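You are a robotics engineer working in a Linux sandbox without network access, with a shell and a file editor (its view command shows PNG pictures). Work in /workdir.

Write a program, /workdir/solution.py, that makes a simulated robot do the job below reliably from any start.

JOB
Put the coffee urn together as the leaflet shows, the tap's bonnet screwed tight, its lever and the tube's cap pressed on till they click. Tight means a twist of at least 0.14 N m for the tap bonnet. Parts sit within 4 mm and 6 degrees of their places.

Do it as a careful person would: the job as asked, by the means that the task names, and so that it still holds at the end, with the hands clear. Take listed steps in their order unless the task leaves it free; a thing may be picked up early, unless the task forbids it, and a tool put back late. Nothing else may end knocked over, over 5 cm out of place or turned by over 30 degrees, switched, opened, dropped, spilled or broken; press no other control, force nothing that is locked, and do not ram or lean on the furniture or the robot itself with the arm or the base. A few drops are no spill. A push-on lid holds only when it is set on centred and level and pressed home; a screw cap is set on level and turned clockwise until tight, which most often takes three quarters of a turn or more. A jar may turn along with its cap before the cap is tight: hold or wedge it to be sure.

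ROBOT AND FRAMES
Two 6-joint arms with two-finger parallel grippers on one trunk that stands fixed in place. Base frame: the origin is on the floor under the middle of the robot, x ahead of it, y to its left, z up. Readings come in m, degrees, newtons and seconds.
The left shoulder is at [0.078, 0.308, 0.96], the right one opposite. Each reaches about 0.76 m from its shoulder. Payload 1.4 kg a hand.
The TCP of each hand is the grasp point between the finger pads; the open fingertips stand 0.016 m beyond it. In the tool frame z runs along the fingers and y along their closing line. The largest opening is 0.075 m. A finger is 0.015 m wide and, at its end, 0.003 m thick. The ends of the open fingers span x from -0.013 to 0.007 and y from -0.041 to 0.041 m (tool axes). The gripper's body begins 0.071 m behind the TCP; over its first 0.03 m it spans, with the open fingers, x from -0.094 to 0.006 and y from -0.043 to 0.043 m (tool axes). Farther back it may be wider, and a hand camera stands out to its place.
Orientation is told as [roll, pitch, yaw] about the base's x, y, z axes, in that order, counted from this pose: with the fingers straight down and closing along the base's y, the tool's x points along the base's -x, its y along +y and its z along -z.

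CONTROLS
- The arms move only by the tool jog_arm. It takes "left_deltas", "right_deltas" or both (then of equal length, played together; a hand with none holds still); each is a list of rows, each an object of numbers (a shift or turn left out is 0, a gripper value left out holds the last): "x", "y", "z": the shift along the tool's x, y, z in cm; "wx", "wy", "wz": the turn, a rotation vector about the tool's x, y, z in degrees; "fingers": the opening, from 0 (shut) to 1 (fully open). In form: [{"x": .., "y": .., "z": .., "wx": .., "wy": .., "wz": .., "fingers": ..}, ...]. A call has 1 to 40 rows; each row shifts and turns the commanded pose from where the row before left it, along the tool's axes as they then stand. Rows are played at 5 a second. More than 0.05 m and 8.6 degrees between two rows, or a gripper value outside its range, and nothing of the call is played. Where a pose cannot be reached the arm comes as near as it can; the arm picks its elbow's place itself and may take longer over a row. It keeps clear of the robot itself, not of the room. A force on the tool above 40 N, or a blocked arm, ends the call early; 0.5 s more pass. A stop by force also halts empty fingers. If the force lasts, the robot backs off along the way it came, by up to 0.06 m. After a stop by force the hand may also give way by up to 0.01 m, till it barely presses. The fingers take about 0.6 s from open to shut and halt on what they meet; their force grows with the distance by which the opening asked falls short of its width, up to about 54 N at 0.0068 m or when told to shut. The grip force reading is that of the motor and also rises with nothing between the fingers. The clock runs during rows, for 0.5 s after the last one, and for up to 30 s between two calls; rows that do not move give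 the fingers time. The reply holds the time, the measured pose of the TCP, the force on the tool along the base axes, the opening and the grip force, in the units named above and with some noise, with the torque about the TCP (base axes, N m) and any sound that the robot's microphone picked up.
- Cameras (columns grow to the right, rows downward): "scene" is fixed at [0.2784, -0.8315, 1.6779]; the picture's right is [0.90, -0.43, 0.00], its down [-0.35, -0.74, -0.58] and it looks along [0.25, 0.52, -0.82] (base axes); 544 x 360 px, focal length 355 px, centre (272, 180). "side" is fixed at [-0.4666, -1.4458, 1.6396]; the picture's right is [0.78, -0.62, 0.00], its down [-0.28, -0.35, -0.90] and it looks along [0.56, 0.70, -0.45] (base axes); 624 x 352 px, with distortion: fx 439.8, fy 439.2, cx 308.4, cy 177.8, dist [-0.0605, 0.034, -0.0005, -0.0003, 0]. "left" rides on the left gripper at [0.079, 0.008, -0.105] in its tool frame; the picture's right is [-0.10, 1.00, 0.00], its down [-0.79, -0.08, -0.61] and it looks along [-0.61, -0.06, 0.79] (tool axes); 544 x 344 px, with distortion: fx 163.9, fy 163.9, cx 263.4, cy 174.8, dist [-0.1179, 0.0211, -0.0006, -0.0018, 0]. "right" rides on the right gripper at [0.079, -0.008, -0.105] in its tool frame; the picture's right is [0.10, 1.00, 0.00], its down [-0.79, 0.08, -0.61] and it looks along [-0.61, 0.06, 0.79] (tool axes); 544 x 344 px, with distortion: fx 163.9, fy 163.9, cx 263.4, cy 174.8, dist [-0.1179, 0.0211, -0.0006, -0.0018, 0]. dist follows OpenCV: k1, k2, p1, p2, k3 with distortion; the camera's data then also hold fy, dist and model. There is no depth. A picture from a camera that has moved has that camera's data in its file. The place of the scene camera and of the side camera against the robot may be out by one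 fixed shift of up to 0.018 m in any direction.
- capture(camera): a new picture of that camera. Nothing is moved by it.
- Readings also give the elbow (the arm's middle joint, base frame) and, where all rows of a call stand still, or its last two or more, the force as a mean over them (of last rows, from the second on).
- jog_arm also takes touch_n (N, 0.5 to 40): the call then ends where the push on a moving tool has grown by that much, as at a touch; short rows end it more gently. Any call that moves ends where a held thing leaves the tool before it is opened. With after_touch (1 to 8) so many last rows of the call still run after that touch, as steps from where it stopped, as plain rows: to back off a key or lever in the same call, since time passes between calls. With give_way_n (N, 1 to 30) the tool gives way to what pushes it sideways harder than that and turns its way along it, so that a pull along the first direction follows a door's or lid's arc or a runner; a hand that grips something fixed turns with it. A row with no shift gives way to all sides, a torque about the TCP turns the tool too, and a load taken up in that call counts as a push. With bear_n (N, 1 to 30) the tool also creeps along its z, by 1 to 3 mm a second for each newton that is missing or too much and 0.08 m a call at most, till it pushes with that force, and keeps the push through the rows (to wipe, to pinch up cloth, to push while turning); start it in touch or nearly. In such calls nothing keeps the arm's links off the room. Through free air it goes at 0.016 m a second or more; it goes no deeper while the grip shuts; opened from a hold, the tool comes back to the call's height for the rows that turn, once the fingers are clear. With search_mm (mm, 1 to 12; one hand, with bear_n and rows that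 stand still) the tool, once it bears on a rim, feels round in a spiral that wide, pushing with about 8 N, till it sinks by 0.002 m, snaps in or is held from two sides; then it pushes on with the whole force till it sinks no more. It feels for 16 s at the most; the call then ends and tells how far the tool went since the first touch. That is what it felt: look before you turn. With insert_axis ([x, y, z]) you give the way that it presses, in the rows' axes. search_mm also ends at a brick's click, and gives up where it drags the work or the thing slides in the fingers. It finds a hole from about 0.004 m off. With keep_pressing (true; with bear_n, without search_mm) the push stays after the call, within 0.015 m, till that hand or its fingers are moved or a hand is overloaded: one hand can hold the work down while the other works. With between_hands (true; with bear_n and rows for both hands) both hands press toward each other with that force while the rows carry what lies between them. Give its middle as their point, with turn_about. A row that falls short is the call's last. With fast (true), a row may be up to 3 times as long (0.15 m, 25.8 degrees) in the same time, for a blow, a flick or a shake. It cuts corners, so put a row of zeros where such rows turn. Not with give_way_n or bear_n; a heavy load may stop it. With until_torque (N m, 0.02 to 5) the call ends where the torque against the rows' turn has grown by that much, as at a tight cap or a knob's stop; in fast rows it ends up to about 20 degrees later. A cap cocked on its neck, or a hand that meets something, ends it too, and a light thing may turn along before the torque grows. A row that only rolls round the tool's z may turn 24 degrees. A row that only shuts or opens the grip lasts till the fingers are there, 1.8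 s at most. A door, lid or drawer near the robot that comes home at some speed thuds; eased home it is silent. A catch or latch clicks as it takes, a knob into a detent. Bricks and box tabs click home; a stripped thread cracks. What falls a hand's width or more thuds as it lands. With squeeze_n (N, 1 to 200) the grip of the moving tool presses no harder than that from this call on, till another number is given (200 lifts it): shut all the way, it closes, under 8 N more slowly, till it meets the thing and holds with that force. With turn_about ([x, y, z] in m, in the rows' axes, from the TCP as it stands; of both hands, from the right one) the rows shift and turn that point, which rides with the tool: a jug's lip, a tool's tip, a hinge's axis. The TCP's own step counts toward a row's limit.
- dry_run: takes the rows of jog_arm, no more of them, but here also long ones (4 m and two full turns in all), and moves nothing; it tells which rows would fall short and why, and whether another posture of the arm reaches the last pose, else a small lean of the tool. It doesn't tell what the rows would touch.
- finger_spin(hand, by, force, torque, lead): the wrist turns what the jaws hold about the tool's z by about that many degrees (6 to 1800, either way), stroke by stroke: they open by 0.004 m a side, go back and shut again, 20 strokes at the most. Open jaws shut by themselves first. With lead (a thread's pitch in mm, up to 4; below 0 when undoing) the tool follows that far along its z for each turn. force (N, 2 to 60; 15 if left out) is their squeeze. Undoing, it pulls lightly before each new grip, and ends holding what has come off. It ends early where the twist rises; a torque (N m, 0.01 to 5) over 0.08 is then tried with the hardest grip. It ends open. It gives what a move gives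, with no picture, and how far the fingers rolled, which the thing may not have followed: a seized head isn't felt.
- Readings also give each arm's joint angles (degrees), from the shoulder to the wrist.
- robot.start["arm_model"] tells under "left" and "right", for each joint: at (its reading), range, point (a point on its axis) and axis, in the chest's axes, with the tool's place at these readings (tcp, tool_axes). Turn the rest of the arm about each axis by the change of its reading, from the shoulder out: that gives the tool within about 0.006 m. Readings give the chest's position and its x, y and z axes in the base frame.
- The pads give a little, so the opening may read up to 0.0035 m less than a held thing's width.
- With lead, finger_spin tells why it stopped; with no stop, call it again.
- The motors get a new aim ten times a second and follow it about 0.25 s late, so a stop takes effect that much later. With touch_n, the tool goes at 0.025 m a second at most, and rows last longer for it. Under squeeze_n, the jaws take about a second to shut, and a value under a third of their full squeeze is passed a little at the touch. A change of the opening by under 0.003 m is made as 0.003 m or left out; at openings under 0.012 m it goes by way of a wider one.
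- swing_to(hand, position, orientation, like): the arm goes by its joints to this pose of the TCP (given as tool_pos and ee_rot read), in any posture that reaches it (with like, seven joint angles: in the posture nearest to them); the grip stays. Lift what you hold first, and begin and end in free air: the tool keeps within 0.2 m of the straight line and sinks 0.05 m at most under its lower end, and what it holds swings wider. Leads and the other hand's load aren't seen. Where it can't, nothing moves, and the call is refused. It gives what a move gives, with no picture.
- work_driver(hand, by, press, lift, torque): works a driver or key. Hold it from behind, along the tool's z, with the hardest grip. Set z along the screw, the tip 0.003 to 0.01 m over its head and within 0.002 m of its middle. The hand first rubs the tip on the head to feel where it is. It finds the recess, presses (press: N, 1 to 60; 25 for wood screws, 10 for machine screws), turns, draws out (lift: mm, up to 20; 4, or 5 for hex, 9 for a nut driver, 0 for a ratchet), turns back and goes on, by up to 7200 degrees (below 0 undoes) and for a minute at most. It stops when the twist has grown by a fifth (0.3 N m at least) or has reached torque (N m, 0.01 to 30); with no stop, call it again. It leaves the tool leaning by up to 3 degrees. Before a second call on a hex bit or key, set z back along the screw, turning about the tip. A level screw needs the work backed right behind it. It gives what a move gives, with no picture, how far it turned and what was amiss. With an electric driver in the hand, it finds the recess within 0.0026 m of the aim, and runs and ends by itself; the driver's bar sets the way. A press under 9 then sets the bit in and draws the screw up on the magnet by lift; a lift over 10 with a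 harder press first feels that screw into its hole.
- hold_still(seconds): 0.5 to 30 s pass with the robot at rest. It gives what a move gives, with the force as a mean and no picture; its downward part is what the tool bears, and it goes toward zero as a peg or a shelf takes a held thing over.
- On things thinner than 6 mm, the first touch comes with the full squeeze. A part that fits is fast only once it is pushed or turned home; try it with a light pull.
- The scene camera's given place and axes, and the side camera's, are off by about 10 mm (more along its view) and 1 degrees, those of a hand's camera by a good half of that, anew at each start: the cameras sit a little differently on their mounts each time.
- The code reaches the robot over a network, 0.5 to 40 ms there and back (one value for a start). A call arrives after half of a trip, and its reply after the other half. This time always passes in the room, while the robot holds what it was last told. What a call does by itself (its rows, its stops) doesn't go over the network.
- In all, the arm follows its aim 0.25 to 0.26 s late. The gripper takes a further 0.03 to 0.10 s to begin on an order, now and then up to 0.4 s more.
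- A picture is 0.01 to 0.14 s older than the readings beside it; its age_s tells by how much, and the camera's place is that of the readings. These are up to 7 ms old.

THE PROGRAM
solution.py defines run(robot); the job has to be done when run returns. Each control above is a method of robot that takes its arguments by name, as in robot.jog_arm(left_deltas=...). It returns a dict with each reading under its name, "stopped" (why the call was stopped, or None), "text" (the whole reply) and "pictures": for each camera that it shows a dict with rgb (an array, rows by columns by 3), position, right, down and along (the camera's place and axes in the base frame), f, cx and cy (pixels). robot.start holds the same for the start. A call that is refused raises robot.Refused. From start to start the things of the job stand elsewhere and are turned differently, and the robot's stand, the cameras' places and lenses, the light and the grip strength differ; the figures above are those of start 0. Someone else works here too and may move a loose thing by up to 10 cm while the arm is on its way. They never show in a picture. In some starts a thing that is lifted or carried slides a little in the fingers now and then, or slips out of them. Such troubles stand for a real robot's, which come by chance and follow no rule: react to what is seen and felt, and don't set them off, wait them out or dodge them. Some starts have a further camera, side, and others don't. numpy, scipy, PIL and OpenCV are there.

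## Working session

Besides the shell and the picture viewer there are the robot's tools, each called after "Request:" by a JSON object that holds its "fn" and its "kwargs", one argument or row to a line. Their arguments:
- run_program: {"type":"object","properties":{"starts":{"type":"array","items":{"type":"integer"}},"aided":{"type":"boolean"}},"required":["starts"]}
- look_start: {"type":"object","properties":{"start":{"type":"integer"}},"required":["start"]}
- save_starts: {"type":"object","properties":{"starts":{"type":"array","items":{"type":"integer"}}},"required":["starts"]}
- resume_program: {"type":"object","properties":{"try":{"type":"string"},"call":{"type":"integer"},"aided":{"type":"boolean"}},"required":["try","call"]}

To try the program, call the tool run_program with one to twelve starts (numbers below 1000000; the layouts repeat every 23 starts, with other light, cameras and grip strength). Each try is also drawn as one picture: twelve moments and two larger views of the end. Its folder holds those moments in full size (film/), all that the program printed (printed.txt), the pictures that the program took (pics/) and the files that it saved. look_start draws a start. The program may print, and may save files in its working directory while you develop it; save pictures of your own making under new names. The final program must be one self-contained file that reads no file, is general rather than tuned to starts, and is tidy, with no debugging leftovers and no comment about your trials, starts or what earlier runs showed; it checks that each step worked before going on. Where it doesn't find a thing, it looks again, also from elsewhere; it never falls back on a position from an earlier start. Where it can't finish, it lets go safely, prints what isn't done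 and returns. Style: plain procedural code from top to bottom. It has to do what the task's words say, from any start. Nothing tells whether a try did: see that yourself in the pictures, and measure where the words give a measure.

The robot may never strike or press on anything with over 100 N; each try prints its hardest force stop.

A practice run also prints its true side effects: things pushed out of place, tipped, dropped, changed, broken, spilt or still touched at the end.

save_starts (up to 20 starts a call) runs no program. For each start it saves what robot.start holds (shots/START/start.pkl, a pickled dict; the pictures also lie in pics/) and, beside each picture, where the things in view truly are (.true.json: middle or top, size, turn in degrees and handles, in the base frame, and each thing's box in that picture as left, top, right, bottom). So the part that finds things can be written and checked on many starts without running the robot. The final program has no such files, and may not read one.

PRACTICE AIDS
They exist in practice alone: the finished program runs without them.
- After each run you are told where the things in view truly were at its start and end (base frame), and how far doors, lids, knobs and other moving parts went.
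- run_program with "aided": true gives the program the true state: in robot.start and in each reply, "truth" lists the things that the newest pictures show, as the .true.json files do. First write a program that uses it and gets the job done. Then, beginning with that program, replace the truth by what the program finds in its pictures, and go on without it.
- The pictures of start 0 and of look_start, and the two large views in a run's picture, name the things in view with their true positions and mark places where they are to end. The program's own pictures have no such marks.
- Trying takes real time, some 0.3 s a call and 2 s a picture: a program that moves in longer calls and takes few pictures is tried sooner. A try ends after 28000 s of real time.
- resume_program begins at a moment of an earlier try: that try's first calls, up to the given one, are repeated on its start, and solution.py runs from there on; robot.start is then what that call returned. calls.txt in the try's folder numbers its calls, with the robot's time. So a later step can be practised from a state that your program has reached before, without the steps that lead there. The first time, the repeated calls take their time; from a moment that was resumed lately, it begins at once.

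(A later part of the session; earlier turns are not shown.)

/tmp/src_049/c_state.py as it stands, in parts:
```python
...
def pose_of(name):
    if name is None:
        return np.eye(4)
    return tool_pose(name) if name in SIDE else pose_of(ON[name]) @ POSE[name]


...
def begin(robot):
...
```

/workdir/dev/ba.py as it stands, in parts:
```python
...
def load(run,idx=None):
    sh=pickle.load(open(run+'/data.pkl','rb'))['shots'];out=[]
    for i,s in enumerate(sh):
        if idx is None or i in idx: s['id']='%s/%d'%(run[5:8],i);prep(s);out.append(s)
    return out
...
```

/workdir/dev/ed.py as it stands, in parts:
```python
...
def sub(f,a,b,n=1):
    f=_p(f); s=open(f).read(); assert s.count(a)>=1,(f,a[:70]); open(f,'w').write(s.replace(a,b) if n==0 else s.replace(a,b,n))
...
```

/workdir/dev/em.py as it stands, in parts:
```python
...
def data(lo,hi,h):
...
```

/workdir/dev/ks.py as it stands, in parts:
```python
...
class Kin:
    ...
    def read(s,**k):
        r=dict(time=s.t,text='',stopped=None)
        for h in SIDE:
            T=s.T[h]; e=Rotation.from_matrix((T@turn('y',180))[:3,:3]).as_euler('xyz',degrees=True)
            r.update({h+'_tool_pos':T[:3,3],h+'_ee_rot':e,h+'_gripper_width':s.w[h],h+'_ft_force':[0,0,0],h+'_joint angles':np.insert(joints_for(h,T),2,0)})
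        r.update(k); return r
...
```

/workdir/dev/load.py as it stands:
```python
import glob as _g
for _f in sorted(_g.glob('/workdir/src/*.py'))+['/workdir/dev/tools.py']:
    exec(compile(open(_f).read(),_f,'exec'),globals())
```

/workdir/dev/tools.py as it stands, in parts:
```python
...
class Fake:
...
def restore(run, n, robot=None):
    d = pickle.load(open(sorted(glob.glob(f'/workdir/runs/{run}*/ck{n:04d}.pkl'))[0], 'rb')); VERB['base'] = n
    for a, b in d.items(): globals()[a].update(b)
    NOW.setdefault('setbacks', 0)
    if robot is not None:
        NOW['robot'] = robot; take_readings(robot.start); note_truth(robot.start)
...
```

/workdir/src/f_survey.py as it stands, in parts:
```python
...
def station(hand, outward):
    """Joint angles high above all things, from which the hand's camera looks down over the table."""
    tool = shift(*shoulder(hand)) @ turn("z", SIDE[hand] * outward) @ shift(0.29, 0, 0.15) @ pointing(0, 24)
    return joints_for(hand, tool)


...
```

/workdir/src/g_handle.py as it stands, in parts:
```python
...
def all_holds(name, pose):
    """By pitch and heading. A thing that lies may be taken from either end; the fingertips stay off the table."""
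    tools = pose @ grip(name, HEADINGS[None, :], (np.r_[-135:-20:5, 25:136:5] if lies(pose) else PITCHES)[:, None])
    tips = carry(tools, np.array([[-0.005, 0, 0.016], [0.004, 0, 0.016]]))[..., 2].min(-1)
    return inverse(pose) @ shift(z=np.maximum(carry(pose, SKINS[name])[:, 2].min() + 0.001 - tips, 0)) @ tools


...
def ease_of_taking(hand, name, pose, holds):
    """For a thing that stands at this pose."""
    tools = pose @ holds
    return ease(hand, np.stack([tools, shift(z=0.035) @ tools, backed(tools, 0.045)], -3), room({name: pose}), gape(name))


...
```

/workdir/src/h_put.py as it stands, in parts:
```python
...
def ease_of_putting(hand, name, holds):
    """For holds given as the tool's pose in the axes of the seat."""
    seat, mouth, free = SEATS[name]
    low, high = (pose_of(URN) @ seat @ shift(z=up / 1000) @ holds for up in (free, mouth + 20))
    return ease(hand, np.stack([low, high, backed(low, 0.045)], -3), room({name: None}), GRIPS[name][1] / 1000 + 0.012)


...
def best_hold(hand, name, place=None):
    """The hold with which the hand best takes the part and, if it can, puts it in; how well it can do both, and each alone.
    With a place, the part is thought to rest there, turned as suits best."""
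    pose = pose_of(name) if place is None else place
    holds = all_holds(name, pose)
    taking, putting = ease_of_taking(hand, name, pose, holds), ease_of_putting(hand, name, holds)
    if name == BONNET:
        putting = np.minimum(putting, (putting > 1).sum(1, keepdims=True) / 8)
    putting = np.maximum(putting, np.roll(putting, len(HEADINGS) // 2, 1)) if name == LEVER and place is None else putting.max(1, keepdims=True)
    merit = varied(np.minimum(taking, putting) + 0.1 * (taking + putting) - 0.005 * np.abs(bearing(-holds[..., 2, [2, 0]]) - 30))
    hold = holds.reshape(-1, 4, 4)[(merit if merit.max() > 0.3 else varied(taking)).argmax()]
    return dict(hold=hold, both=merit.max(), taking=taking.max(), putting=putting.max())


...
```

```bash
cd /workdir && cat > /tmp/lh.py <<'E'
import sys,glob,pickle,re
exec(open('/workdir/dev/load.py').read())
for run in sorted(glob.glob('/workdir/runs/054_*')+glob.glob('/workdir/runs/04[4-9]_*')):
    ck=None
    for f in sorted(glob.glob(run+'/ck*.pkl')):
        d=pickle.load(open(f,'rb'))
        if d['ON'].get(BONNET)==URN and d['ON'].get(LEVER)==BOARD: ck=f
    if not ck: continue
    D=pickle.load(open(run+'/data.pkl','rb')) if os.path.exists(run+'/data.pkl') else None
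    if D is None: continue
    begin(Fake(D['start'])); restore(run.split('/')[-1],int(ck[-8:-4]))
    for h in SIDE: NOW[h]=station(h,45)
    out=[]
    for hand in SIDE:
        pose=pose_of(LEVER);holds=all_holds(LEVER,pose)
        taking,putting=ease_of_taking(hand,LEVER,pose,holds),ease_of_putting(hand,LEVER,holds)
        putting=np.maximum(putting,np.roll(putting,18,1));m=np.minimum(taking,putting)
        a=np.round(np.degrees(np.arcsin(np.clip(np.abs(holds[...,1,1]),0,1))))
        if m.max()>0: out.append(hand[0]+' '+' '.join('%d:%.1f'%(k,m[a==k].max()) for k in range(0,91,10)))
    print(run[-12:],' | '.join(out))
E
KIN=1 python3 /tmp/lh.py 2>&1 | cut -c1-200
```

```text
/044_start10 l 0:1.5 10:1.4 20:1.5 30:1.6 40:1.6 50:1.6 60:1.7 70:1.7 80:1.5 90:1.4 | r 0:-1.0 10:-1.0 20:-1.0 30:-1.0 40:-1.0 50:-1.0 60:0.8 70:1.6 80:1.4 90:1.4
/044_start11 l 0:1.6 10:1.6 20:1.6 30:1.8 40:1.8 50:1.8 60:1.7 70:1.6 80:1.5 90:1.3 | r 0:-1.0 10:-1.0 20:-1.0 30:-1.0 40:-1.0 50:-1.0 60:-1.0 70:1.5 80:1.5 90:1.3
/044_start12 l 0:1.6 10:1.5 20:1.5 30:1.7 40:1.8 50:1.8 60:1.7 70:1.7 80:1.5 90:-1.0 | r 0:-1.0 10:-1.0 20:-1.0 30:-1.0 40:-1.0 50:-1.0 60:-1.0 70:1.2 80:1.3 90:0.8
/044_start22 l 0:1.4 10:1.5 20:1.5 30:1.7 40:1.7 50:1.7 60:1.7 70:1.5 80:1.3 90:1.4 | r 0:-1.0 10:-1.0 20:-1.0 30:-1.0 40:-1.0 50:-1.0 60:-1.0 70:1.2 80:1.2 90:-1.0
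s/044_start4 l 0:1.3 10:1.4 20:1.5 30:1.2 40:-1.0 50:-1.0 60:-1.0 70:1.1 80:1.2 90:1.3
s/044_start6 l 0:-1.0 10:1.3 20:0.7 30:-1.0 40:1.7 50:1.8 60:1.7 70:1.2 80:1.3 90:1.3 | r 0:-1.0 10:-1.0 20:-1.0 30:-1.0 40:-1.0 50:-1.0 60:-1.0 70:1.2 80:-1.0 90:-1.0
s/044_start7 l 0:1.6 10:1.5 20:1.5 30:1.7 40:1.7 50:1.8 60:1.6 70:1.4 80:1.3 90:1.4
s/044_start8 l 0:1.5 10:1.5 20:1.3 30:1.4 40:1.4 50:1.2 60:0.7 70:1.2 80:1.2 90:1.2
s/046_start0 l 0:0.6 10:0.8 20:1.5 30:1.7 40:1.8 50:1.8 60:1.8 70:1.7 80:1.5 90:1.4 | r 0:-1.0 10:-1.0 20:-1.0 30:-1.0 40:-1.0 50:-1.0 60:-1.0 70:1.2 80:1.3 90:1.4
s/046_start1 l 0:1.6 10:1.5 20:1.5 30:1.2 40:-1.0 50:-1.0 60:-1.0 70:1.2 80:1.3 90:-1.0
/046_start13 l 0:-1.0 10:-1.0 20:1.1 30:1.4 40:1.0 50:-1.0 60:-1.0 70:-1.0 80:-1.0 90:-1.0
s/046_start3 l 0:1.5 10:1.5 20:1.5 30:1.7 40:1.8 50:1.7 60:1.5 70:1.3 80:1.3 90:1.3 | r 0:-1.0 10:-1.0 20:-1.0 30:-1.0 40:-1.0 50:-1.0 60:-1.0 70:1.2 80:1.2 90:1.4
s/046_start5 l 0:1.0 10:0.8 20:1.2 30:1.2 40:-1.0 50:-1.0 60:-1.0 70:1.0 80:1.3 90:1.3
/047_start14 l 0:1.3 10:1.5 20:1.5 30:1.7 40:1.7 50:1.7 60:1.7 70:1.5 80:1.3 90:1.3
/047_start15 l 0:1.4 10:1.5 20:1.5 30:1.7 40:1.8 50:1.8 60:1.7 70:1.6 80:1.5 90:1.4
/047_start16 l 0:1.3 10:1.5 20:1.1 30:1.3 40:0.6 50:1.7 60:1.7 70:1.4 80:1.3 90:1.3 | r 0:-1.0 10:-1.0 20:-1.0 30:-1.0 40:-1.0 50:-1.0 60:-1.0 70:1.2 80:1.0 90:-1.0
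/047_start17 l 0:1.0 10:1.2 20:1.4 30:1.7 40:1.7 50:1.8 60:1.7 70:1.7 80:1.5 90:1.4 | r 0:-1.0 10:-1.0 20:-1.0 30:-1.0 40:-1.0 50:-1.0 60:-1.0 70:1.2 80:1.3 90:-1.0
/047_start18 l 0:1.2 10:1.5 20:1.5 30:1.7 40:1.7 50:1.7 60:1.4 70:1.2 80:1.3 90:1.3
/047_start19 l 0:1.1 10:0.8 20:1.1 30:0.8 40:-1.0 50:1.3 60:1.7 70:1.7 80:1.5 90:1.4 | r 0:-1.0 10:-1.0 20:-1.0 30:-1.0 40:-1.0 50:-1.0 60:-1.0 70:1.1 80:-1.0 90:-1.0
s/047_start2 l 0:1.2 10:1.1 20:1.1 30:1.4 40:1.7 50:1.7 60:1.7 70:1.4 80:1.3 90:1.4 | r 0:-1.0 10:-1.0 20:-1.0 30:-1.0 40:-1.0 50:-1.0 60:-1.0 70:1.2 80:0.4 90:-1.0
/047_start20 l 0:1.6 10:1.6 20:1.6 30:1.7 40:1.7 50:1.7 60:1.7 70:1.6 80:1.2 90:-1.0 | r 0:-1.0 10:-1.0 20:-1.0 30:-1.0 40:-1.0 50:-1.0 60:-1.0 70:1.6 80:1.5 90:1.4
/047_start21 l 0:1.6 10:1.5 20:1.3 30:1.5 40:1.6 50:1.5 60:1.4 70:1.2 80:1.3 90:1.3 | r 0:-1.0 10:-1.0 20:-1.0 30:0.7 40:-1.0 50:-1.0 60:-1.0 70:1.2 80:1.3 90:1.3
/047_start24 l 0:1.6 10:1.5 20:1.5 30:1.2 40:-1.0 50:-1.0 60:-1.0 70:1.1 80:-1.0 90:-1.0
/047_start33 l 0:1.6 10:1.6 20:1.4 30:1.5 40:1.4 50:1.6 60:1.8 70:1.7 80:1.5 90:1.5 | r 0:-1.0 10:-1.0 20:-1.0 30:-1.0 40:-1.0 50:-1.0 60:0.8 70:1.6 80:1.4 90:1.4
s/047_start9 l 0:-1.0 10:0.7 20:1.1 30:1.4 40:1.7 50:1.7 60:1.7 70:1.6 80:1.3 90:1.3
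/048_start21 l 0:1.6 10:1.5 20:1.4 30:-1.0 40:-1.0 50:1.4 60:1.3 70:1.2 80:1.3 90:1.3 | r 0:-1.0 10:-1.0 20:-1.0 30:0.8 40:-1.0 50:-1.0 60:-1.0 70:1.3 80:1.2 90:1.2
s/048_start3 l 0:1.6 10:1.5 20:0.7 30:1.2 40:1.8 50:1.7 60:1.5 70:1.3 80:1.3 90:1.3 | r 0:-1.0 10:-1.0 20:-1.0 30:-1.0 40:-1.0 50:-1.0 60:-1.0 70:1.1 80:1.3 90:1.4
/048_start30 l 0:1.6 10:1.5 20:1.4 30:1.7 40:1.7 50:1.8 60:1.6 70:1.4 80:1.4 90:1.4
054_start106 l 0:1.4 10:1.5 20:1.5 30:1.7 40:1.7 50:1.7 60:1.7 70:1.7 80:1.5 90:1.5 | r 0:-1.0 10:-1.0 20:-1.0 30:-1.0 40:-1.0 50:-1.0 60:-1.0 70:0.4 80:-1.0 90:-1.0
054_start107 l 0:1.6 10:1.5 20:1.5 30:1.6 40:1.8 50:1.8 60:1.7 70:1.6 80:1.5 90:1.4
054_start108 l 0:1.3 10:1.5 20:1.3 30:1.2 40:-1.0 50:1.3 60:1.6 70:1.4 80:1.3 90:1.3 | r 0:-1.0 10:-1.0 20:-1.0 30:-1.0 40:-1.0 50:-1.0 60:-1.0 70:1.2 80:1.1 90:-1.0
054_start109 l 0:1.6 10:1.5 20:1.5 30:1.2 40:-1.0 50:-1.0 60:-1.0 70:1.2 80:1.3 90:-1.0
054_start110 l 0:1.2 10:1.5 20:1.5 30:1.7 40:1.7 50:1.3 60:-1.0 70:1.2 80:1.2 90:1.3
054_start111 l 0:1.4 10:1.5 20:1.5 30:1.1 40:-1.0 50:-1.0 60:-1.0 70:1.2 80:1.3 90:-1.0
054_start112 l 0:1.6 10:1.6 20:1.6 30:1.7 40:1.7 50:1.7 60:1.7 70:1.6 80:-1.0 90:-1.0 | r 0:-1.0 10:-1.0 20:-1.0 30:-1.0 40:-1.0 50:-1.0 60:-1.0 70:1.6 80:1.5 90:1.5
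054_start113 l 0:1.6 10:1.5 20:1.4 30:1.4 40:1.6 50:1.4 60:1.4 70:1.2 80:1.3 90:1.3 | r 0:-1.0 10:-1.0 20:-1.0 30:0.8 40:-1.0 50:-1.0 60:-1.0 70:1.3 80:1.3 90:1.2
054_start114 l 0:1.4 10:1.5 20:1.5 30:1.7 40:1.7 50:1.7 60:1.7 70:1.4 80:1.3 90:1.3 | r 0:-1.0 10:-1.0 20:-1.0 30:-1.0 40:-1.0 50:-1.0 60:-1.0 70:1.1 80:1.2 90:-1.0
054_start115 l 0:1.5 10:1.5 20:1.5 30:1.7 40:1.8 50:1.8 60:1.8 70:1.7 80:1.5 90:1.4 | r 0:-1.0 10:-1.0 20:-1.0 30:-1.0 40:-1.0 50:-1.0 60:-1.0 70:1.2 80:1.2 90:1.4
054_start116 l 0:1.3 10:1.5 20:1.5 30:1.2 40:-1.0 50:-1.0 60:-1.0 70:1.2 80:-1.0 90:-1.0
054_start117 l 0:1.3 10:1.5 20:1.5 30:1.7 40:1.7 50:1.6 60:1.4 70:1.2 80:1.2 90:1.3 | r 0:-1.0 10:-1.0 20:-1.0 30:-1.0 40:-1.0 50:-1.0 60:-1.0 70:0.9 80:-1.0 90:-1.0
```

```bash
cd /workdir && python3 - <<'E'
exec(open('/workdir/dev/ed.py').read())
sub('h_put','''        putting = np.minimum(putting, (putting > 1).sum(1, keepdims=True) / 8)
''','''        putting = np.minimum(putting, (putting > 1).sum(1, keepdims=True) / 8)
    if name == LEVER:   # its paddle is wider than its hub, and turns if a finger meets it
        putting[np.abs(holds[..., 1, 1]) > 0.7] = -1
''')
E
grep -n "paddle" src/*.py; cat src/a_geometry.py src/e_motion.py
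```

```text
src/h_put.py:38:    if name == LEVER:   # its paddle is wider than its hub, and turns if a finger meets it
"""Put the coffee urn together as the leaflet shows.

Poses are 4 x 4 matrices in the base frame (m), angles are in degrees, and the shapes of the things are given in mm.
"""
import cv2
import numpy as np
from scipy.ndimage import maximum_filter
from scipy.spatial import ConvexHull
from scipy.spatial.transform import Rotation

TABLE = 0.74
SIDE = {"left": 1, "right": -1}
OTHER = {"left": "right", "right": "left"}
UP = np.array([0.0, 0.0, 1.0])
OPEN = 0.075
RANDOM = np.random.default_rng(1)


# ---------------------------------------------------------------- poses

def shift(x=0.0, y=0.0, z=0.0):
    x, y, z = np.broadcast_arrays(x, y, z)
    pose = np.tile(np.eye(4), x.shape + (1, 1))
    pose[..., 0, 3], pose[..., 1, 3], pose[..., 2, 3] = x, y, z
    return pose


def turn(axis, degrees):
    angle = np.radians(degrees)
    i, j = {"x": (1, 2), "y": (2, 0), "z": (0, 1)}[axis]
    pose = np.tile(np.eye(4), np.shape(angle) + (1, 1))
    pose[..., i, i] = pose[..., j, j] = np.cos(angle)
    pose[..., j, i], pose[..., i, j] = np.sin(angle), -np.sin(angle)
    return pose


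def nudge(six):
    """The pose made of a shift (m) and a rotation vector (radians)."""
    pose = shift(six[..., 0], six[..., 1], six[..., 2])
    pose[..., :3, :3] = Rotation.from_rotvec(six[..., 3:]).as_matrix()
    return pose


def apart(a, b):
    """The shift and the rotation vector, in the axes of a, that lead from a to b."""
    step = inverse(a) @ b
    return np.concatenate([step[..., :3, 3], Rotation.from_matrix(step[..., :3, :3]).as_rotvec()], -1)


def inverse(pose):
    back = np.tile(np.eye(4), pose.shape[:-2] + (1, 1))
    back[..., :3, :3] = np.swapaxes(pose[..., :3, :3], -1, -2)
    back[..., :3, 3:] = -back[..., :3, :3] @ pose[..., :3, 3:]
    return back


def carry(pose, points):
    return points @ np.swapaxes(pose[..., :3, :3], -1, -2) + pose[..., None, :3, 3]


def length(v):
    return np.linalg.norm(v, axis=-1)


def unit(v):
    return v / (length(v)[..., None] + 1e-12)


def bearing(v):
    return np.degrees(np.arctan2(v[..., 1], v[..., 0]))


def wrap(degrees):
    return (degrees + 180) % 360 - 180


def standing(x, y, yaw=0.0, z=TABLE):
    return shift(x, y, z) @ turn("z", yaw)


def lies(pose):
    return pose[2, 2] < 0.5


def pointing(heading, pitch=0.0, roll=0.0):
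    """Tool axes: the camera looks toward the heading, and the fingers lean that way from straight down by the pitch."""
    return turn("z", heading) @ turn("y", 180 - np.asarray(pitch)) @ turn("z", roll)


# ---------------------------------------------------------------- arms

LOW = np.array([-148.0, -88.0, 22.0, -88.0, 2.0, -118.0])
HIGH = np.array([173.0, 118.0, 175.0, 88.0, 178.0, 118.0])
STIFFNESS = np.array([400.0, 400.0, 400.0, 15.0, 15.0, 15.0])
UPPER_ARM, FOREARM, WRIST = 0.264, (0.245, 0.06), 0.074
WRIST_TO_TOOL = turn("y", 180) @ shift(0.044, 0, 0.1663)


def shoulder(hand):
    return np.array([0.06, 0.3 * SIDE[hand], 0.96])


def links(hand, q):
    """The poses of upper arm, forearm, wrist and tool for joint angles q (one set or many)."""
    s, q = SIDE[hand], np.moveaxis(np.asarray(q, float), -1, 0)
    upper = shift(*shoulder(hand)) @ turn("z", -s * q[0]) @ shift(0.02) @ turn("y", q[1])
    fore = upper @ shift(z=UPPER_ARM) @ turn("y", q[2] - 90)
    wrist = fore @ shift(FOREARM[0], 0, FOREARM[1]) @ turn("y", q[3] - 90) @ shift(z=-WRIST)
    return upper, fore, wrist, wrist @ turn("x", s * (q[4] - 90)) @ turn("z", s * q[5]) @ WRIST_TO_TOOL


def joints_for(hand, tool):
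    """The joint angles at which the tool reads this pose (one or many); nan where it is too far."""
    s, flange = SIDE[hand], tool @ inverse(WRIST_TO_TOOL)
    centre = flange[..., :3, 3] - shoulder(hand)
    m = turn("z", -bearing(centre)) @ flange
    pitch = np.arctan2(m[..., 0, 2], m[..., 2, 2])
    out, up = length(centre[..., :2]) - 0.02 + WRIST * np.sin(pitch), centre[..., 2] + WRIST * np.cos(pitch)
    fore = np.hypot(*FOREARM)
    cosine = (out ** 2 + up ** 2 - UPPER_ARM ** 2 - fore ** 2) / (2 * UPPER_ARM * fore)
    bend = np.arccos(np.where(np.abs(cosine) <= 1, cosine, np.nan))
    lift = np.arctan2(out, up) - np.arctan2(fore * np.sin(bend), UPPER_ARM + fore * np.cos(bend))
    elbow = bend + np.arctan2(FOREARM[1], FOREARM[0])
    return np.degrees(np.stack([-s * np.radians(bearing(centre)), lift, elbow, pitch + np.pi - lift - elbow,
                                np.pi / 2 - s * np.arcsin(np.clip(m[..., 1, 2], -1, 1)),
                                s * np.arctan2(m[..., 1, 0], m[..., 1, 1])], -1))


def slack(q):
    """Degrees left to the nearest joint limit."""
    return np.nan_to_num(np.minimum(q - LOW, HIGH - q).min(-1), nan=-99.0)


def hand_balls(width):
    """Balls (x, y, z, radius in the tool's axes) that make up the fingers, the gripper and the camera."""
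    balls = [(72, 0, -112, 25), (80, 0, -120, 20), (45, 0, -124, 11), (20, 0, -124, 11), (-44, 0, -118, 32), (-44, 0, -148, 32)]
    balls += [(-76, 0, -104, 13)] + [(-89, s * (500 * width + y), -62, 7) for y in (5, 18) for s in (-1, 1)]
    balls += [(x, y, -84, 17) for x in (-78, -55, -32, -10) for y in (-28, 0, 28)] + [(-4, y, -68, 10) for y in (-36, -18, 0, 18, 36)]
    for z in (14.5, 8, 1, -7, -17, -29, -42, -55):
        half = 1.5 + 0.15 * (14.5 - z)
        back, front = np.interp(z, [-60, -42, -4, 16], [-88, -56, -13, -5]), np.interp(z, [-4, 16], [7, 4])
        balls += [(x, s * (500 * width + half), z, half) for x in np.linspace(back + half, front - half, 3) for s in (-1, 1)]
    return np.array(balls) / 1000


ARM_BALLS = [np.array(b) / 1000 for b in (
    [(0, 0, z, 48) for z in (0, 66, 132, 198, 264)],
    [(x, 0, 60, 40) for x in (45, 95, 145, 195, 245)],
    [(0, 0, 0, 36), (30, 0, 0, 36), (62, 0, 0, 35), (45, 0, 45, 35)])]


# ---------------------------------------------------------------- keeping clear

def solids_of(poses, more=()):
    """The solids of these things, as the inverses of their poses and their sizes."""
    solids = [(pose @ s["at"], s["size"]) for name, pose in poses.items() for s in SHAPES[name]]
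    solids += [(s["at"], s["size"]) for s in more]
    return inverse(np.array([s[0] for s in solids])), np.array([s[1] for s in solids])


def distances(solids, points, most=0.1):
    """From each point to the nearest solid; negative inside."""
    back, size = solids
    flat = points.reshape(-1, 3)
    low, high = flat.min(0), flat.max(0)
    centres = -np.einsum("sji,sj->si", back[:, :3, :3], back[:, :3, 3])
    near = length(centres - np.clip(centres, low, high)) < length(size[:, :3]) + most
    back, size = back[near].astype(np.float32), size[near].astype(np.float32)[..., None]
    x, y, z = (np.abs(back[:, k, :3] @ flat.T.astype(np.float32) + back[:, k, 3:]) for k in range(3))
    r = np.sqrt(x * x + y * y)
    side = np.maximum(np.maximum(x - size[:, 0], y - size[:, 1]), np.maximum(r - size[:, 3], size[:, 4] - r))
    z -= size[:, 2]
    gap = np.sqrt(np.maximum(side, 0) ** 2 + np.maximum(z, 0) ** 2) + np.minimum(np.maximum(side, z), 0)
    return gap.min(0, initial=most).reshape(points.shape[:-1])


def skin(solid):
    """Points all over a solid."""
    hx, hy, hz, radius, _ = solid["size"]
    around = np.linspace(0, 2 * np.pi, max(6, int(min(radius, 0.1) * 360)), endpoint=False)
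    ring = [(radius * np.cos(a), radius * np.sin(a)) for a in around] if radius < 1 else [(i * hx, j * hy) for i in (-1, 1) for j in (-1, 1)]
    levels = np.linspace(-hz, hz, int(hz / 0.012) + 2) if hz > 0.003 else [-hz]
    return carry(solid["at"], np.array([(x, y, z) for x, y in ring for z in levels]))


SKINS = {name: np.concatenate([skin(solid) for solid in SHAPES[name]]) for name in SHAPES}
HEIGHT = {name: SKINS[name][:, 2].max() for name in SHAPES}


def placed_things():
    return {name: pose_of(name) for name in SHAPES if name in POSE and name not in HELD.values()}


def arm_balls(hand, q, tool_balls):
    """Centres and radii of the balls of an arm, from the forearm on, at joint angles q."""
    frames = links(hand, q)[1:3] + (true_tool(hand, q),)
    groups = ARM_BALLS[1:] + [tool_balls]
    return np.concatenate([carry(f, g[:, :3]) for f, g in zip(frames, groups)], -2), np.concatenate([g[:, 3] for g in groups])


def tool_balls(hand, width=None, load=True):
    balls = hand_balls(opening(hand) if width is None else width)
    if load and hand in HELD:
        balls = np.r_[balls, np.pad(carry(POSE[HELD[hand]], SKINS[HELD[hand]]), ((0, 0), (0, 1)))]
    return balls


def arm_solids(hand, q):
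    """An arm as a few solids, for the other arm to keep clear of."""
    upper, fore, wrist, tool = links(hand, q)
    return [tube(50, -50, 310, at=upper), tube(45, 0, 285, at=fore @ shift(z=0.06) @ turn("y", 90)), block(65, 38, -38, 80, at=wrist @ shift(0.03)),
            block(52, 60, -170, -45, at=tool @ shift(-0.044)), block(20, 50, -45, 16, at=tool @ shift(-0.012)), block(50, 25, -135, -85, at=tool @ shift(0.055))]


def room(changes=(), arm=None):
    """All that has to be kept clear of: the things (some perhaps elsewhere, or None for away), the table, the trunk and an arm."""
    poses = {name: pose for name, pose in dict(placed_things(), **dict(changes)).items() if pose is not None}
    return solids_of(poses, SURROUNDINGS + (arm_solids(arm, angles(arm)) if arm else []))


def clearance(hand, q, solids, balls):
    """How far the arm stays from the solids and from its own upper arm, for each set of joint angles."""
    q = np.atleast_2d(q)
    result = np.full(len(q), -1.0)
    ahead = (turn("z", SIDE[hand] * q[:, 0]) @ shift(*-shoulder(hand)) @ links(hand, q)[2])[:, 0, 3]
    usable = np.flatnonzero((slack(q) > 0) & (ahead > 0.08))
    for part in np.array_split(usable, len(usable) // 40 + 1) if len(usable) else ():
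        centres, radii = arm_balls(hand, q[part], balls)
        result[part] = (distances(solids, centres) - radii).min(1)
        own = carry(inverse(links(hand, q[part])[0]), centres[:, 9:])
        own[..., 2] -= np.clip(own[..., 2], -0.05, UPPER_ARM)
        result[part] = np.minimum(result[part], (length(own) - radii[9:]).min(1) - 0.06)
    return result


def between(a, b, step=1.5):
    return np.linspace(a, b, int(np.abs(b - a).max() / step) + 2)


def route(hand, start, goal, solids, balls, margin):
    """Waypoints in joint space from start to goal that keep the margin, or None (two trees grown toward each other)."""
    at_ends = clearance(hand, np.array([start, goal]), solids, balls)

    def free_share(a, b):
        line = between(a, b)
        need = np.minimum(margin, np.min([gap - 0.002 + 0.0006 * np.abs(line - end).max(1) for gap, end in zip(at_ends, (start, goal))], 0))
        for k in range(0, len(line), 20):
            bad = np.flatnonzero(clearance(hand, line[k:k + 20], solids, balls) < need[k:k + 20])
            if len(bad):
                return max(0, k + bad[0] - 2) / (len(line) - 1)
        return 1.0

    def grow(tree, toward):
        nearest = int(np.argmin([length(node - toward) for node, _ in tree]))
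        share = free_share(tree[nearest][0], toward)
        if share > 0:
            tree.append((tree[nearest][0] + share * (toward - tree[nearest][0]), nearest))
        return share

    def branch(tree):
        nodes, k = [], len(tree) - 1
        while k is not None:
            nodes.append(tree[k][0])
            k = tree[k][1]
        return nodes

    trees = [[(start, None)], [(goal, None)]]
    if grow(trees[0], goal) == 1:
        return [goal]
    for attempt in range(600):
        mine, theirs = trees[attempt % 2], trees[1 - attempt % 2]
        near = start + RANDOM.uniform() * (goal - start) if attempt % 4 < 2 else mine[RANDOM.integers(len(mine))][0]
        sample = np.clip(near + RANDOM.normal([0, -8, -4, 0, 0, 0], [12, 16, 16, 16, 10, 14]) * (1 + attempt / 200), LOW + 3, HIGH - 3)
        if grow(mine, sample) > 0 and grow(theirs, mine[-1][0]) == 1:
            break
    else:
        return None
    path = branch(trees[0])[::-1] + branch(trees[1])[1:]
    for _ in range(25):
        i, j = np.sort(RANDOM.uniform(0, len(path) - 1, 2))
        a, b = (path[int(k)] + k % 1 * (path[int(k) + 1] - path[int(k)]) for k in (i, j))
        if int(i) < int(j) and free_share(a, b) == 1:
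            path = path[:int(i) + 1] + [a, b] + path[int(j) + 1:]
    kept = [start]
    for node, after in zip(path[1:], path[2:]):
        if free_share(kept[-1], after) < 1:
            kept.append(node)
    return kept[1:] + [goal]


# ---------------------------------------------------------------- moving

def rows_along(poses):
    steps = []
    for a, b in zip(poses, poses[1:]):
        way = apart(a, b)
        count = int(max(length(way[:3]) / 0.048, np.degrees(length(way[3:])) / 8.4)) + 1
        steps += [apart(a @ nudge(way * k / count), a @ nudge(way * (k + 1) / count)) for k in range(count)]
    return [dict(zip(("x", "y", "z", "wx", "wy", "wz"), map(float, np.r_[100 * s[:3], np.degrees(s[3:])]))) for s in steps]


def jog(hand, rows, **options):
    """Play the rows; the reply of the last call."""
    for k in range(0, len(rows), 40):
        reply = call("jog_arm", **{f"{hand}_deltas": rows[k:k + 40]}, **options)
        if reply["stopped"]:
            break
    return reply


def follow(hand, waypoints, pace=1.0):
    """Go through waypoints in joint space, starting and ending gently."""
    q = np.concatenate([between(a, b, 0.25) for a, b in zip([angles(hand)] + waypoints, waypoints)])
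    tools = links(hand, q)[3]
    moved = np.diff(tools, axis=0)
    cost = np.maximum(length(moved[:, :3, 3]) / 0.04, np.linalg.norm(moved[:, :3, :3], axis=(1, 2)) / 0.185) / pace
    cost = np.r_[0, np.cumsum(cost)]
    marks = np.r_[0, np.linspace(0.4, cost[-1] - 0.4, int(cost[-1]) + 2), cost[-1]] if cost[-1] > 1 else np.array([0, 0.5, 1]) * cost[-1]
    q = np.stack([np.interp(marks, cost, column) for column in q.T], 1)
    return jog(hand, rows_along(links(hand, q)[3]) + [{}])


def travel(hand, goal, margin=0.02):
    """Take the arm round everything to these joint angles."""
    solids, balls = room(arm=OTHER[hand]), tool_balls(hand)
    if clearance(hand, goal, solids, balls)[0] < 0:
        raise Trouble(f"the {hand} arm has no room where it is to go")
    for _ in range(3):
        if np.abs(angles(hand) - goal).max() < 1.5:
            return
        path = route(hand, angles(hand), goal, solids, balls, margin) or route(hand, angles(hand), goal, solids, balls, margin / 2)
        if path is None:
            raise Trouble(f"the {hand} arm finds no free way")
        reply = follow(hand, path, 0.7 if hand in HELD else 1.0)
        if reply["stopped"]:
            raise Trouble(f"the {hand} arm was stopped: {reply['stopped']}")


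def slide(hand, goal, step=0.02, degrees=5, rest=1, **options):
    """Take the true tool straight to a pose."""
    start, way = tool_pose(hand), apart(tool_pose(hand), goal)
    count = int(max(length(way[:3]) / step, np.degrees(length(way[3:])) / degrees)) + 1
    poses = [as_read(hand, start @ nudge(way * k / count)) for k in range(1, count + 1)]
    return jog(hand, rows_along([read_tool(hand)] + poses) + [{}] * rest, **options)


def glide(hand, goal, step=0.02):
    """Slide through what should be free air."""
    reply = slide(hand, goal, step)
    if reply["stopped"]:
        raise Trouble(f"the {hand} hand was stopped: {reply['stopped']}")


def lower(hand, goal):
    """Take the tool gently down to a pose, or as far as it goes."""
    left = np.inf
    for _ in range(4):
        slide(hand, goal, 0.004, touch_n=6)
        before, left = left, (tool_pose(hand) - goal)[2, 3]
        if left < 0.0015 or before - left < 0.001:
            break


def pushing(hand, q, force):
    """The pose to order so that the soft arm, standing at q, pushes with this force (base axes)."""
    tips = links(hand, q + 0.01 * np.eye(7, 6))[3][:, :3] @ [0, 0, 0.01, 1]
    torques = (tips[:6] - tips[6]) @ force / np.radians(0.01)
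    return links(hand, np.clip(q + np.degrees(torques / STIFFNESS), LOW, HIGH))[3]


def tow(hand, tools, lift):
    """Take the tool through these poses against a steady load, lifting with this force. Make up for how far it trails,
    and ease off at the end."""
    ordered = pushing(hand, angles(hand), lift * UP)
    if jog(hand, rows_along([read_tool(hand), ordered]) + [{}])["stopped"]:
        return
    for part in np.array_split(tools, 3) + [tools[-1:]]:
        poses = [read_tool(hand)] + [as_read(hand, tool) for tool in part]
        ordered = ordered @ inverse(poses[0]) @ poses[-1]
        if jog(hand, rows_along(poses) + [{}])["stopped"]:
            return
    jog(hand, rows_along([ordered, read_tool(hand)]) + [{}])


def set_fingers(hand, width, **options):
    return jog(hand, [{"fingers": float(np.clip(width / OPEN, 0, 1))}], **options)
```

```bash
cd /workdir && cat src/f_survey.py
```

```text
# ---------------------------------------------------------------- looking round

def station(hand, outward):
    """Joint angles high above all things, from which the hand's camera looks down over the table."""
    tool = shift(*shoulder(hand)) @ turn("z", SIDE[hand] * outward) @ shift(0.29, 0, 0.15) @ pointing(0, 24)
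    return joints_for(hand, tool)


def park(hand, outward):
    """Go to this station, or to the nearest one that has room for the hand's load."""
    q = station(hand, outward + np.array([0, 15, -15, 30, -30, 45, -45, 60, 75]))
    travel(hand, q[np.argmax(np.minimum(clearance(hand, q, room(arm=OTHER[hand]), tool_balls(hand)), 0.03))])


def look_round(outward_angles):
    """Pictures from both hands, each at these stations."""
    pictures = []
    for hand in SIDE:
        if hand not in HELD:
            set_fingers(hand, 0.014)
        park(hand, outward_angles[-1])
    for hand in SIDE:
        for outward in outward_angles:
            park(hand, outward)
            pictures.append(photograph(hand))
    return pictures


def viewpoints(hand, point, distance):
    """Joint angles, clear of everything, from which the hand's camera sees the point from this far; and the camera's places."""
    tools = pointing(np.arange(0.0, 360, 15), np.arange(-10.0, 61, 10)[:, None]).reshape(-1, 4, 4)
    camera = POSE[f"{hand} camera"]
    tools[:, :3, 3] = point - carry(tools @ camera, distance * unit(np.array([[0, -0.45, 1]])))[:, 0]
    q, eyes, solids = aim(hand, tools), (tools @ camera)[:, :3, 3], room(arm=OTHER[hand])
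    usable = (slack(q) > 3) & (eyes[:, 2] > point[2] + 0.2 * distance) & ~hidden(solids, point + 0.02 * UP, eyes)
    usable[usable] = clearance(hand, q[usable], solids, tool_balls(hand)) > 0.03
    return q[usable], eyes[usable]


def look_about(point):
    """Pictures of a place from near by, from several sides."""
    pictures, taken = [], np.array([[0.0, 0.0, 9.0]])
    for hand in [hand for hand in SIDE if hand not in HELD]:
        park(OTHER[hand], 45)
        q, eyes = viewpoints(hand, point, 0.3)
        for _ in range(min(2, len(q))):
            k = np.argmax(np.minimum(length(eyes[:, None] - taken).min(1), 0.2) + 0.5 * eyes[:, 2] - length(q - angles(hand)) / 2000)
            travel(hand, q[k], 0.03)
            pictures.append(photograph(hand))
            taken = np.r_[taken, eyes[k:k + 1]]
    return pictures


def nearest_first(pictures, name):
    def distance(picture):
        recall(picture)
        return length(relative(picture["camera"], name)[0][:3, 3])
    return sorted(pictures, key=distance)


def agreement(name, pose, covariance, pictures, solids):
    """How well the thing would agree with the nearest pictures if it stood about at this pose."""
    kept, shares = keep_beliefs(), []
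    believe(name, pose, covariance)
    for picture in nearest_first(pictures, name):
        recall(picture)
        found = trial(picture, name, solids) if len(shares) < 4 else None
        shares += [found["share"]] if found else []
    restore_beliefs(kept)
    return (sum(shares) + 0.3) / (len(shares) + 0.6)


def confirm(names, pictures, solids=None):
    """Correct the filter by these things, taking the clearest views first. Gives for each camera the shares of the edges that agree."""
    def clearness(view):
        recall(view[0])
        found = trial(*view, solids)
        return (found["share"] - SEEN) * np.sqrt(found["count"]) if found else -np.inf

    shares = {picture["camera"]: [] for picture in pictures}
    for picture, name in sorted([(picture, name) for picture in pictures for name in names], key=clearness, reverse=True):
        recall(picture)
        shares[picture["camera"]].append(observe(picture, name, solids))
    return shares


def realign(hand, pictures):
    """Learn an arm's errors anew from the things on the table."""
    names = [name for name in SEARCH if sure(name) and ON[name] is None]
    doubt_the_arm(hand)
    for name in names:
        add_doubt(name, doubt(3, 0, 0, 0, POSE[name]))
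    confirm(names, [picture for picture in pictures if ON[picture["camera"]] == hand])


def urn_yaw(pictures):
    """By how much the urn has to be turned for its tap and handles to agree best with the pictures."""
    yaws, merit = np.arange(0.0, 360, 3), np.zeros(120)
    samples = edge_samples(SHAPES[URN][len(URN_BODY):], 0.007)
    for picture in pictures:
        recall(picture)
        poses = relative(picture["camera"], URN)[0] @ turn("z", yaws)
        scores, shows, _ = edge_scores(picture, samples, poses, 2)
        for k in np.flatnonzero(shows.any(1)):
            merit[k] += ((scores[k] - 0.15) * shows[k] * unhidden(picture, URN, samples, poses[k])).sum()
    return yaws[merit.argmax()]


def loaded_board():
    return SHAPES[BOARD] + [solid for name, pose in ON_BOARD.items() if ON.get(name, BOARD) == BOARD for solid in placed(SHAPES[name], pose)]


# How a thing is sought: the grid's step, how far two pictures may differ about its place (m), the turns to try,
# and the share of its edges that must agree.
SEARCH = {URN: (0.012, 0.036, [0.0], 0.6), SPREADER: (0.008, 0.016, [0.0], 0.7), LID: (0.008, 0.016, [0.0], 0.7), BASKET: (0.006, 0.012, [0.0], 0.62),
          LEAFLET: (0.025, 0.0, np.arange(-150.0, 20, 7), 0.68), BOARD: (0.014, 0.014, np.arange(0.0, 360, 10), 0.6),
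          STEM: (0.006, 0.006, [0.0], 0.6), CAP: (0.005, 0.005, [0.0], 0.78), BONNET: (0.005, 0.005, [0.0], 0.78)}


def find(name, pictures):
    step, blur, yaws, enough = SEARCH[name]
    solids = {URN: URN_BODY, BOARD: loaded_board()}.get(name, SHAPES[name])
    candidates = seek(name, pictures, URN_BASE if name == URN else solids, step, yaws, blur)
    if name in POSE:
        candidates.append(upright(pose_of(name)))
    covariance = doubt(1000 * (blur + step / 2), 0.3, 0.1, (yaws[1] - yaws[0]) * 0.6 if len(yaws) > 1 else 0)
    merits = [agreement(name, pose, covariance, pictures, solids) for pose in candidates]
    if max(merits, default=0) > enough - 0.02 * NOW["setbacks"]:
        believe(name, candidates[int(np.argmax(merits))], covariance)
        shares = confirm([name], pictures, solids)
        if name == URN:
            believe(URN, POSE[URN] @ turn("z", urn_yaw(pictures)), doubt(5, 0.3, 0.1, 4))
            shares = confirm([URN], pictures)
        if name == BOARD:
            for part in [part for part in ON_BOARD if part not in ON]:
                believe(part, ON_BOARD[part], doubt(0.7, 0.3, 0.5, 2 * (part == LEVER)), BOARD)
        ASTRAY.discard(name)
        for hand in SIDE if name in (URN, SPREADER, LID, BOARD) else ():
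            own = np.array(shares[f"{hand} camera"])
            if (own < ABSENT).sum() >= max(2, (own >= SEEN).sum()):
                realign(hand, pictures)
    take_readings(NOW["reading"])


# How a part may come to rest: the lean of its axis, and its turn about that axis.
ASKEW, PROPPED = ([(lean, 0) for lean in range(2, most, 2)] for most in (30, 90))
RESTS = {PLUNGER: [(99, 0), (90, 0)], SPRING: [(90, 0)], BONNET: [(90, 0)], LEVER: [(98, 0), (90, 90)], CAP: [(90, 0)],
         GLASS: [(90, 0)] * 20 + PROPPED, STEM: [(97, 0)] * 20 + PROPPED, BASKET: ASKEW, SPREADER: ASKEW, LID: ASKEW}


def over(name, points):
    """Which of the points lie over the body of the urn or of the board."""
    x, y, _ = np.abs(carry(inverse(pose_of(name)), points)).T
    half_x, half_y, _, radius, _ = SHAPES[name][0]["size"]
    return (x < half_x) & (y < half_y) & (np.hypot(x, y) < radius)


def rest(name, lean, spin):
    """The pose of a part that rests so on the spot below its middle."""
    pose = turn("y", lean) @ turn("z", spin) @ shift(z=-HEIGHT[name] / 2)
    return shift(z=-carry(pose, SKINS[name])[:, 2].min()) @ pose


def believe_resting(name, pose):
    believe(name, pose, doubt(4, 0.3, 0.1, 4 * (lies(pose) or name == LEVER), pose))


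def resting(name, place, spread, count):
    """Random poses in which a part may have come to rest round this place: on the table, the board or the urn."""
    rests = [rest(name, *way) for way in [(0, 0)] * min(len(RESTS[name]), 4) + RESTS[name]]
    spots = standing(*place[:2], RANDOM.uniform(0, 360, count)) @ standing(RANDOM.exponential(spread, count), 0, RANDOM.uniform(0, 360, count), 0)
    if sure(BOARD):
        spots[:, 2, 3] += over(BOARD, spots[:, :3, 3]) * RANDOM.choice([HEIGHT[BOARD], ON_BOARD.get(name, shift())[2, 3]], count)
    if sure(URN) and name in INNER:
        spots[:, 2, 3] += over(URN, spots[:, :3, 3]) * (SEATS[name][0][2, 3] + RANDOM.uniform(-15, SEATS[name][1] + 20, count) / 1000)
    return spots @ RANDOM.choice(rests, count)


def likeliest(name, pictures, poses, step):
    """The few unlike ones among these poses, within reach, that agree best with the pictures."""
    poses = poses[np.min([length(poses[:, :2, 3] - shoulder(hand)[:2]) for hand in SIDE], 0) < 0.85]
    total, ends = 0, carry(poses, np.outer([0, max(HEIGHT[name], 0.06)], UP))
    for picture in pictures:
        recall(picture)
        total = total + likeness(unexplained(picture, (URN,) + INNER if name in INNER else (BOARD,)), SHAPES[name], poses, step)
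    merit, best = total[0] / (total[1] + 1.5), []
    for _ in range(6):
        best.append(poses[merit.argmax()])
        merit[length(ends - ends[merit.argmax()]).max(1) < 5 * step] = -1
    return best


def settle(name, pose, pictures):
    """Believe a part to rest about at this pose and fit it to the nearest pictures. Gives the share of its edges that then agree,
    and none if it would be inside another thing."""
    level = pose[2, 3] < TABLE + 0.05 and (lies(pose) or pose[2, 2] > 0.9999)
    believe_resting(name, pose) if level else believe(name, pose, doubt(3, 3, 3, 0))
    used, shares = [], []
    for picture in nearest_first(pictures, name):
        recall(picture)
        used += [picture] if len(used) < 5 and observe(picture, name) >= 0 else []
    for picture in used:
        recall(picture)
        shares += [found["share"] for found in [trial(picture, name)] if found]
    if level and np.mean(distances(room({name: None}), carry(shift(z=0.005) @ POSE[name], SKINS[name])) < 0) > 0.2:
        return 0.0
    return (sum(shares) + 0.1) / (len(shares) + 0.4) + 0.03 * level


def recover(name, pictures):
    """Seek a part that was lost, however it may lie now: first far round its last place, then from close by."""
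    last = [pose_of(name)] + [pose_of(URN) @ SEATS[name][0] @ shift(z=(name in FASTENED) * SEATS[name][2] / 1000)] * int(off_seat(name)[0] < 20)
    best, middle = last[0], np.array([[0, 0, HEIGHT[name] / 2]])
    for spread, count, step in ((0.1, 120000, 0.006), (0.008, 20000, 0.003)):
        place = carry(best, middle)
        pictures += look_about(np.r_[place[0, :2], TABLE + 0.02 + 0.24 * over(URN, place)])
        candidates = last + [best] + likeliest(name, pictures[-11:], resting(name, place[0], spread, count), step)
        merits = []
        for pose in candidates:
            kept = keep_beliefs()
            merits.append(settle(name, pose, pictures))
            restore_beliefs(kept)
        best = candidates[int(np.argmax(merits))]
        take_readings(NOW["reading"])
    if max(merits) > 0.68 - 0.02 * NOW["setbacks"]:
        settle(name, best, pictures)
        ASTRAY.discard(name)
        take_readings(NOW["reading"])


def search(pictures=(), doubted=()):
    """Find what is astray, the large things first: they also show how the cameras truly look. Look again from elsewhere
    if need be. A thing that is only doubted stays where it was unless it is found at another place."""
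    pictures = list(pictures)
    ASTRAY.update(doubted)
    for stations in ([-40, 0, 45], [-20, 20, 70], [-50, -10, 35]):
        if ASTRAY:
            pictures += look_round(stations) + [photograph("scene")]
            lost = [name for name in GRIPS if name in ASTRAY and name in POSE and name not in doubted]
            for name in [name for name in SEARCH if name in ASTRAY and name not in lost]:
                find(name, pictures)
            ASTRAY.difference_update(doubted)
            for name in lost:
                recover(name, pictures)
    ASTRAY.discard(LEAFLET)


def survey():
    pictures = [prepare(hand, NOW["robot"].start["pictures"][hand]) for hand in SIDE]
    for picture, hand in zip(pictures, SIDE):
        observe(picture, hand)
        mask_the_hand(picture)
    ASTRAY.update(SEARCH)
    search(pictures)


def note_the_table():
    """The table is known to be there between the things that stand on it."""
    points = np.concatenate([carry(pose, SKINS[name]) for name, pose in placed_things().items()])
    NOW["table"] = ConvexHull(points[points[:, 2] < TABLE + 0.03, :2]).equations


def on_table(points):
    """How far within the table's known part the points lie."""
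    return -(points[..., :2] @ NOW["table"][:, :2].T + NOW["table"][:, 2]).max(-1)


def slipping(name, down, across, degrees):
    """The covariance of a thing that may slide (mm) and swivel between the pads."""
    gravity = np.r_[pose_of(ON[name])[2, :3] * [1, 0, 1], 0, 0, 0] * down / 1000
    to_thing = adjoint(inverse(POSE[name]) @ shift(z=GRIPS[name][2] / 1000))
    return to_thing @ (np.diag([across / 1000, 0, across / 1000, 0, np.radians(degrees), 0]) ** 2 + np.outer(gravity, gravity)) @ to_thing.T


def watch_load(picture, name):
    """Follow a thing between the pads. It may have slid down, and perhaps swivelled, which only the long things show well."""
    add_doubt(name, doubt(0.1, 0.1, 0.1, 0) + slipping(name, 0.2, 0.1, 0.4))
    below = {LEVER: -1, BONNET: 0.4, CAP: 0.4, BASKET: 0.6, SPREADER: 0.6, LID: 0.6}.get(name, 0.85)
    moves = [(slipping(name, 5, 0.3, 0.7), 0.85), (slipping(name, 5, 0.5, 4), below), (slipping(name, 5, 2, 12), below)]
    return np.nan if name == SPRING else observe(picture, name, IN_HAND.get(name), moves)


def look(hand, *first):
    """Take a picture with the hand's camera and correct the filter by all that it shows, these things first.
    Gives for each thing the share of its edges that agree."""
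    picture, shares = photograph(hand), {}
    in_sight = [name for name in SHAPES if sure(name) and name != LEAFLET and (ON[name] != URN or name in (BONNET, LEVER, GLASS, CAP))]
    for name in dict.fromkeys(list(first) + in_sight):
        solids = UP_CLOSE.get(name) if length(relative(hand, name)[0][:3, 3]) < 0.2 else None
        moves = [(doubt(3, 0, 0, 2) if name == URN else doubt(8, 0, 0, 0, POSE[name]), 0.85)] * (name in first and ON[name] is None)
        shares[name] = watch_load(picture, name) if ON[name] == hand else observe(picture, name, solids, moves)
    return shares


def lose(name):
    ASTRAY.add(name)
    raise Trouble(f"the {name} is not where it was")


def expect(hand, name):
    """Less is asked of the urn: it mirrors what is round it."""
    if not look(hand, name)[name] >= (0.75 * SEEN if name == URN else SEEN):
        lose(name)


def sight(hand, name, point, toward, enough):
    """Make sure of a thing by a look or two at this point of it, on the way toward these joint angles. False if it is not there."""
    (q, eyes), shares = viewpoints(hand, point, 0.28), []
    while len(q) and len(shares) < 2 and not any(share >= enough for share in shares):
        k = np.argmin(length(q - toward))
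        travel(hand, q[k])
        shares.append(look(hand, name)[name])
        q, eyes = (v[length(eyes - eyes[k]) > 0.1] for v in (q, eyes))
    return not (shares and all(share < enough for share in shares))


def take_stock():
    """Go up and look over the table; seek anew what is not where it was."""
    for hand in SIDE:
        park(hand, 0)
    left, right = look("left"), look("right")
    doubted = {name for name in left if ON[name] is None and POSE[name][2, 3] < TABLE + 0.005 and np.fmax(left[name], right[name]) < SEEN}
    search(doubted=doubted | {ON[name] for name in ASTRAY if ON.get(name) == BOARD})
    if not sure(URN):
        raise Trouble("the urn is not found")
    if "table" not in NOW:
        note_the_table()
```

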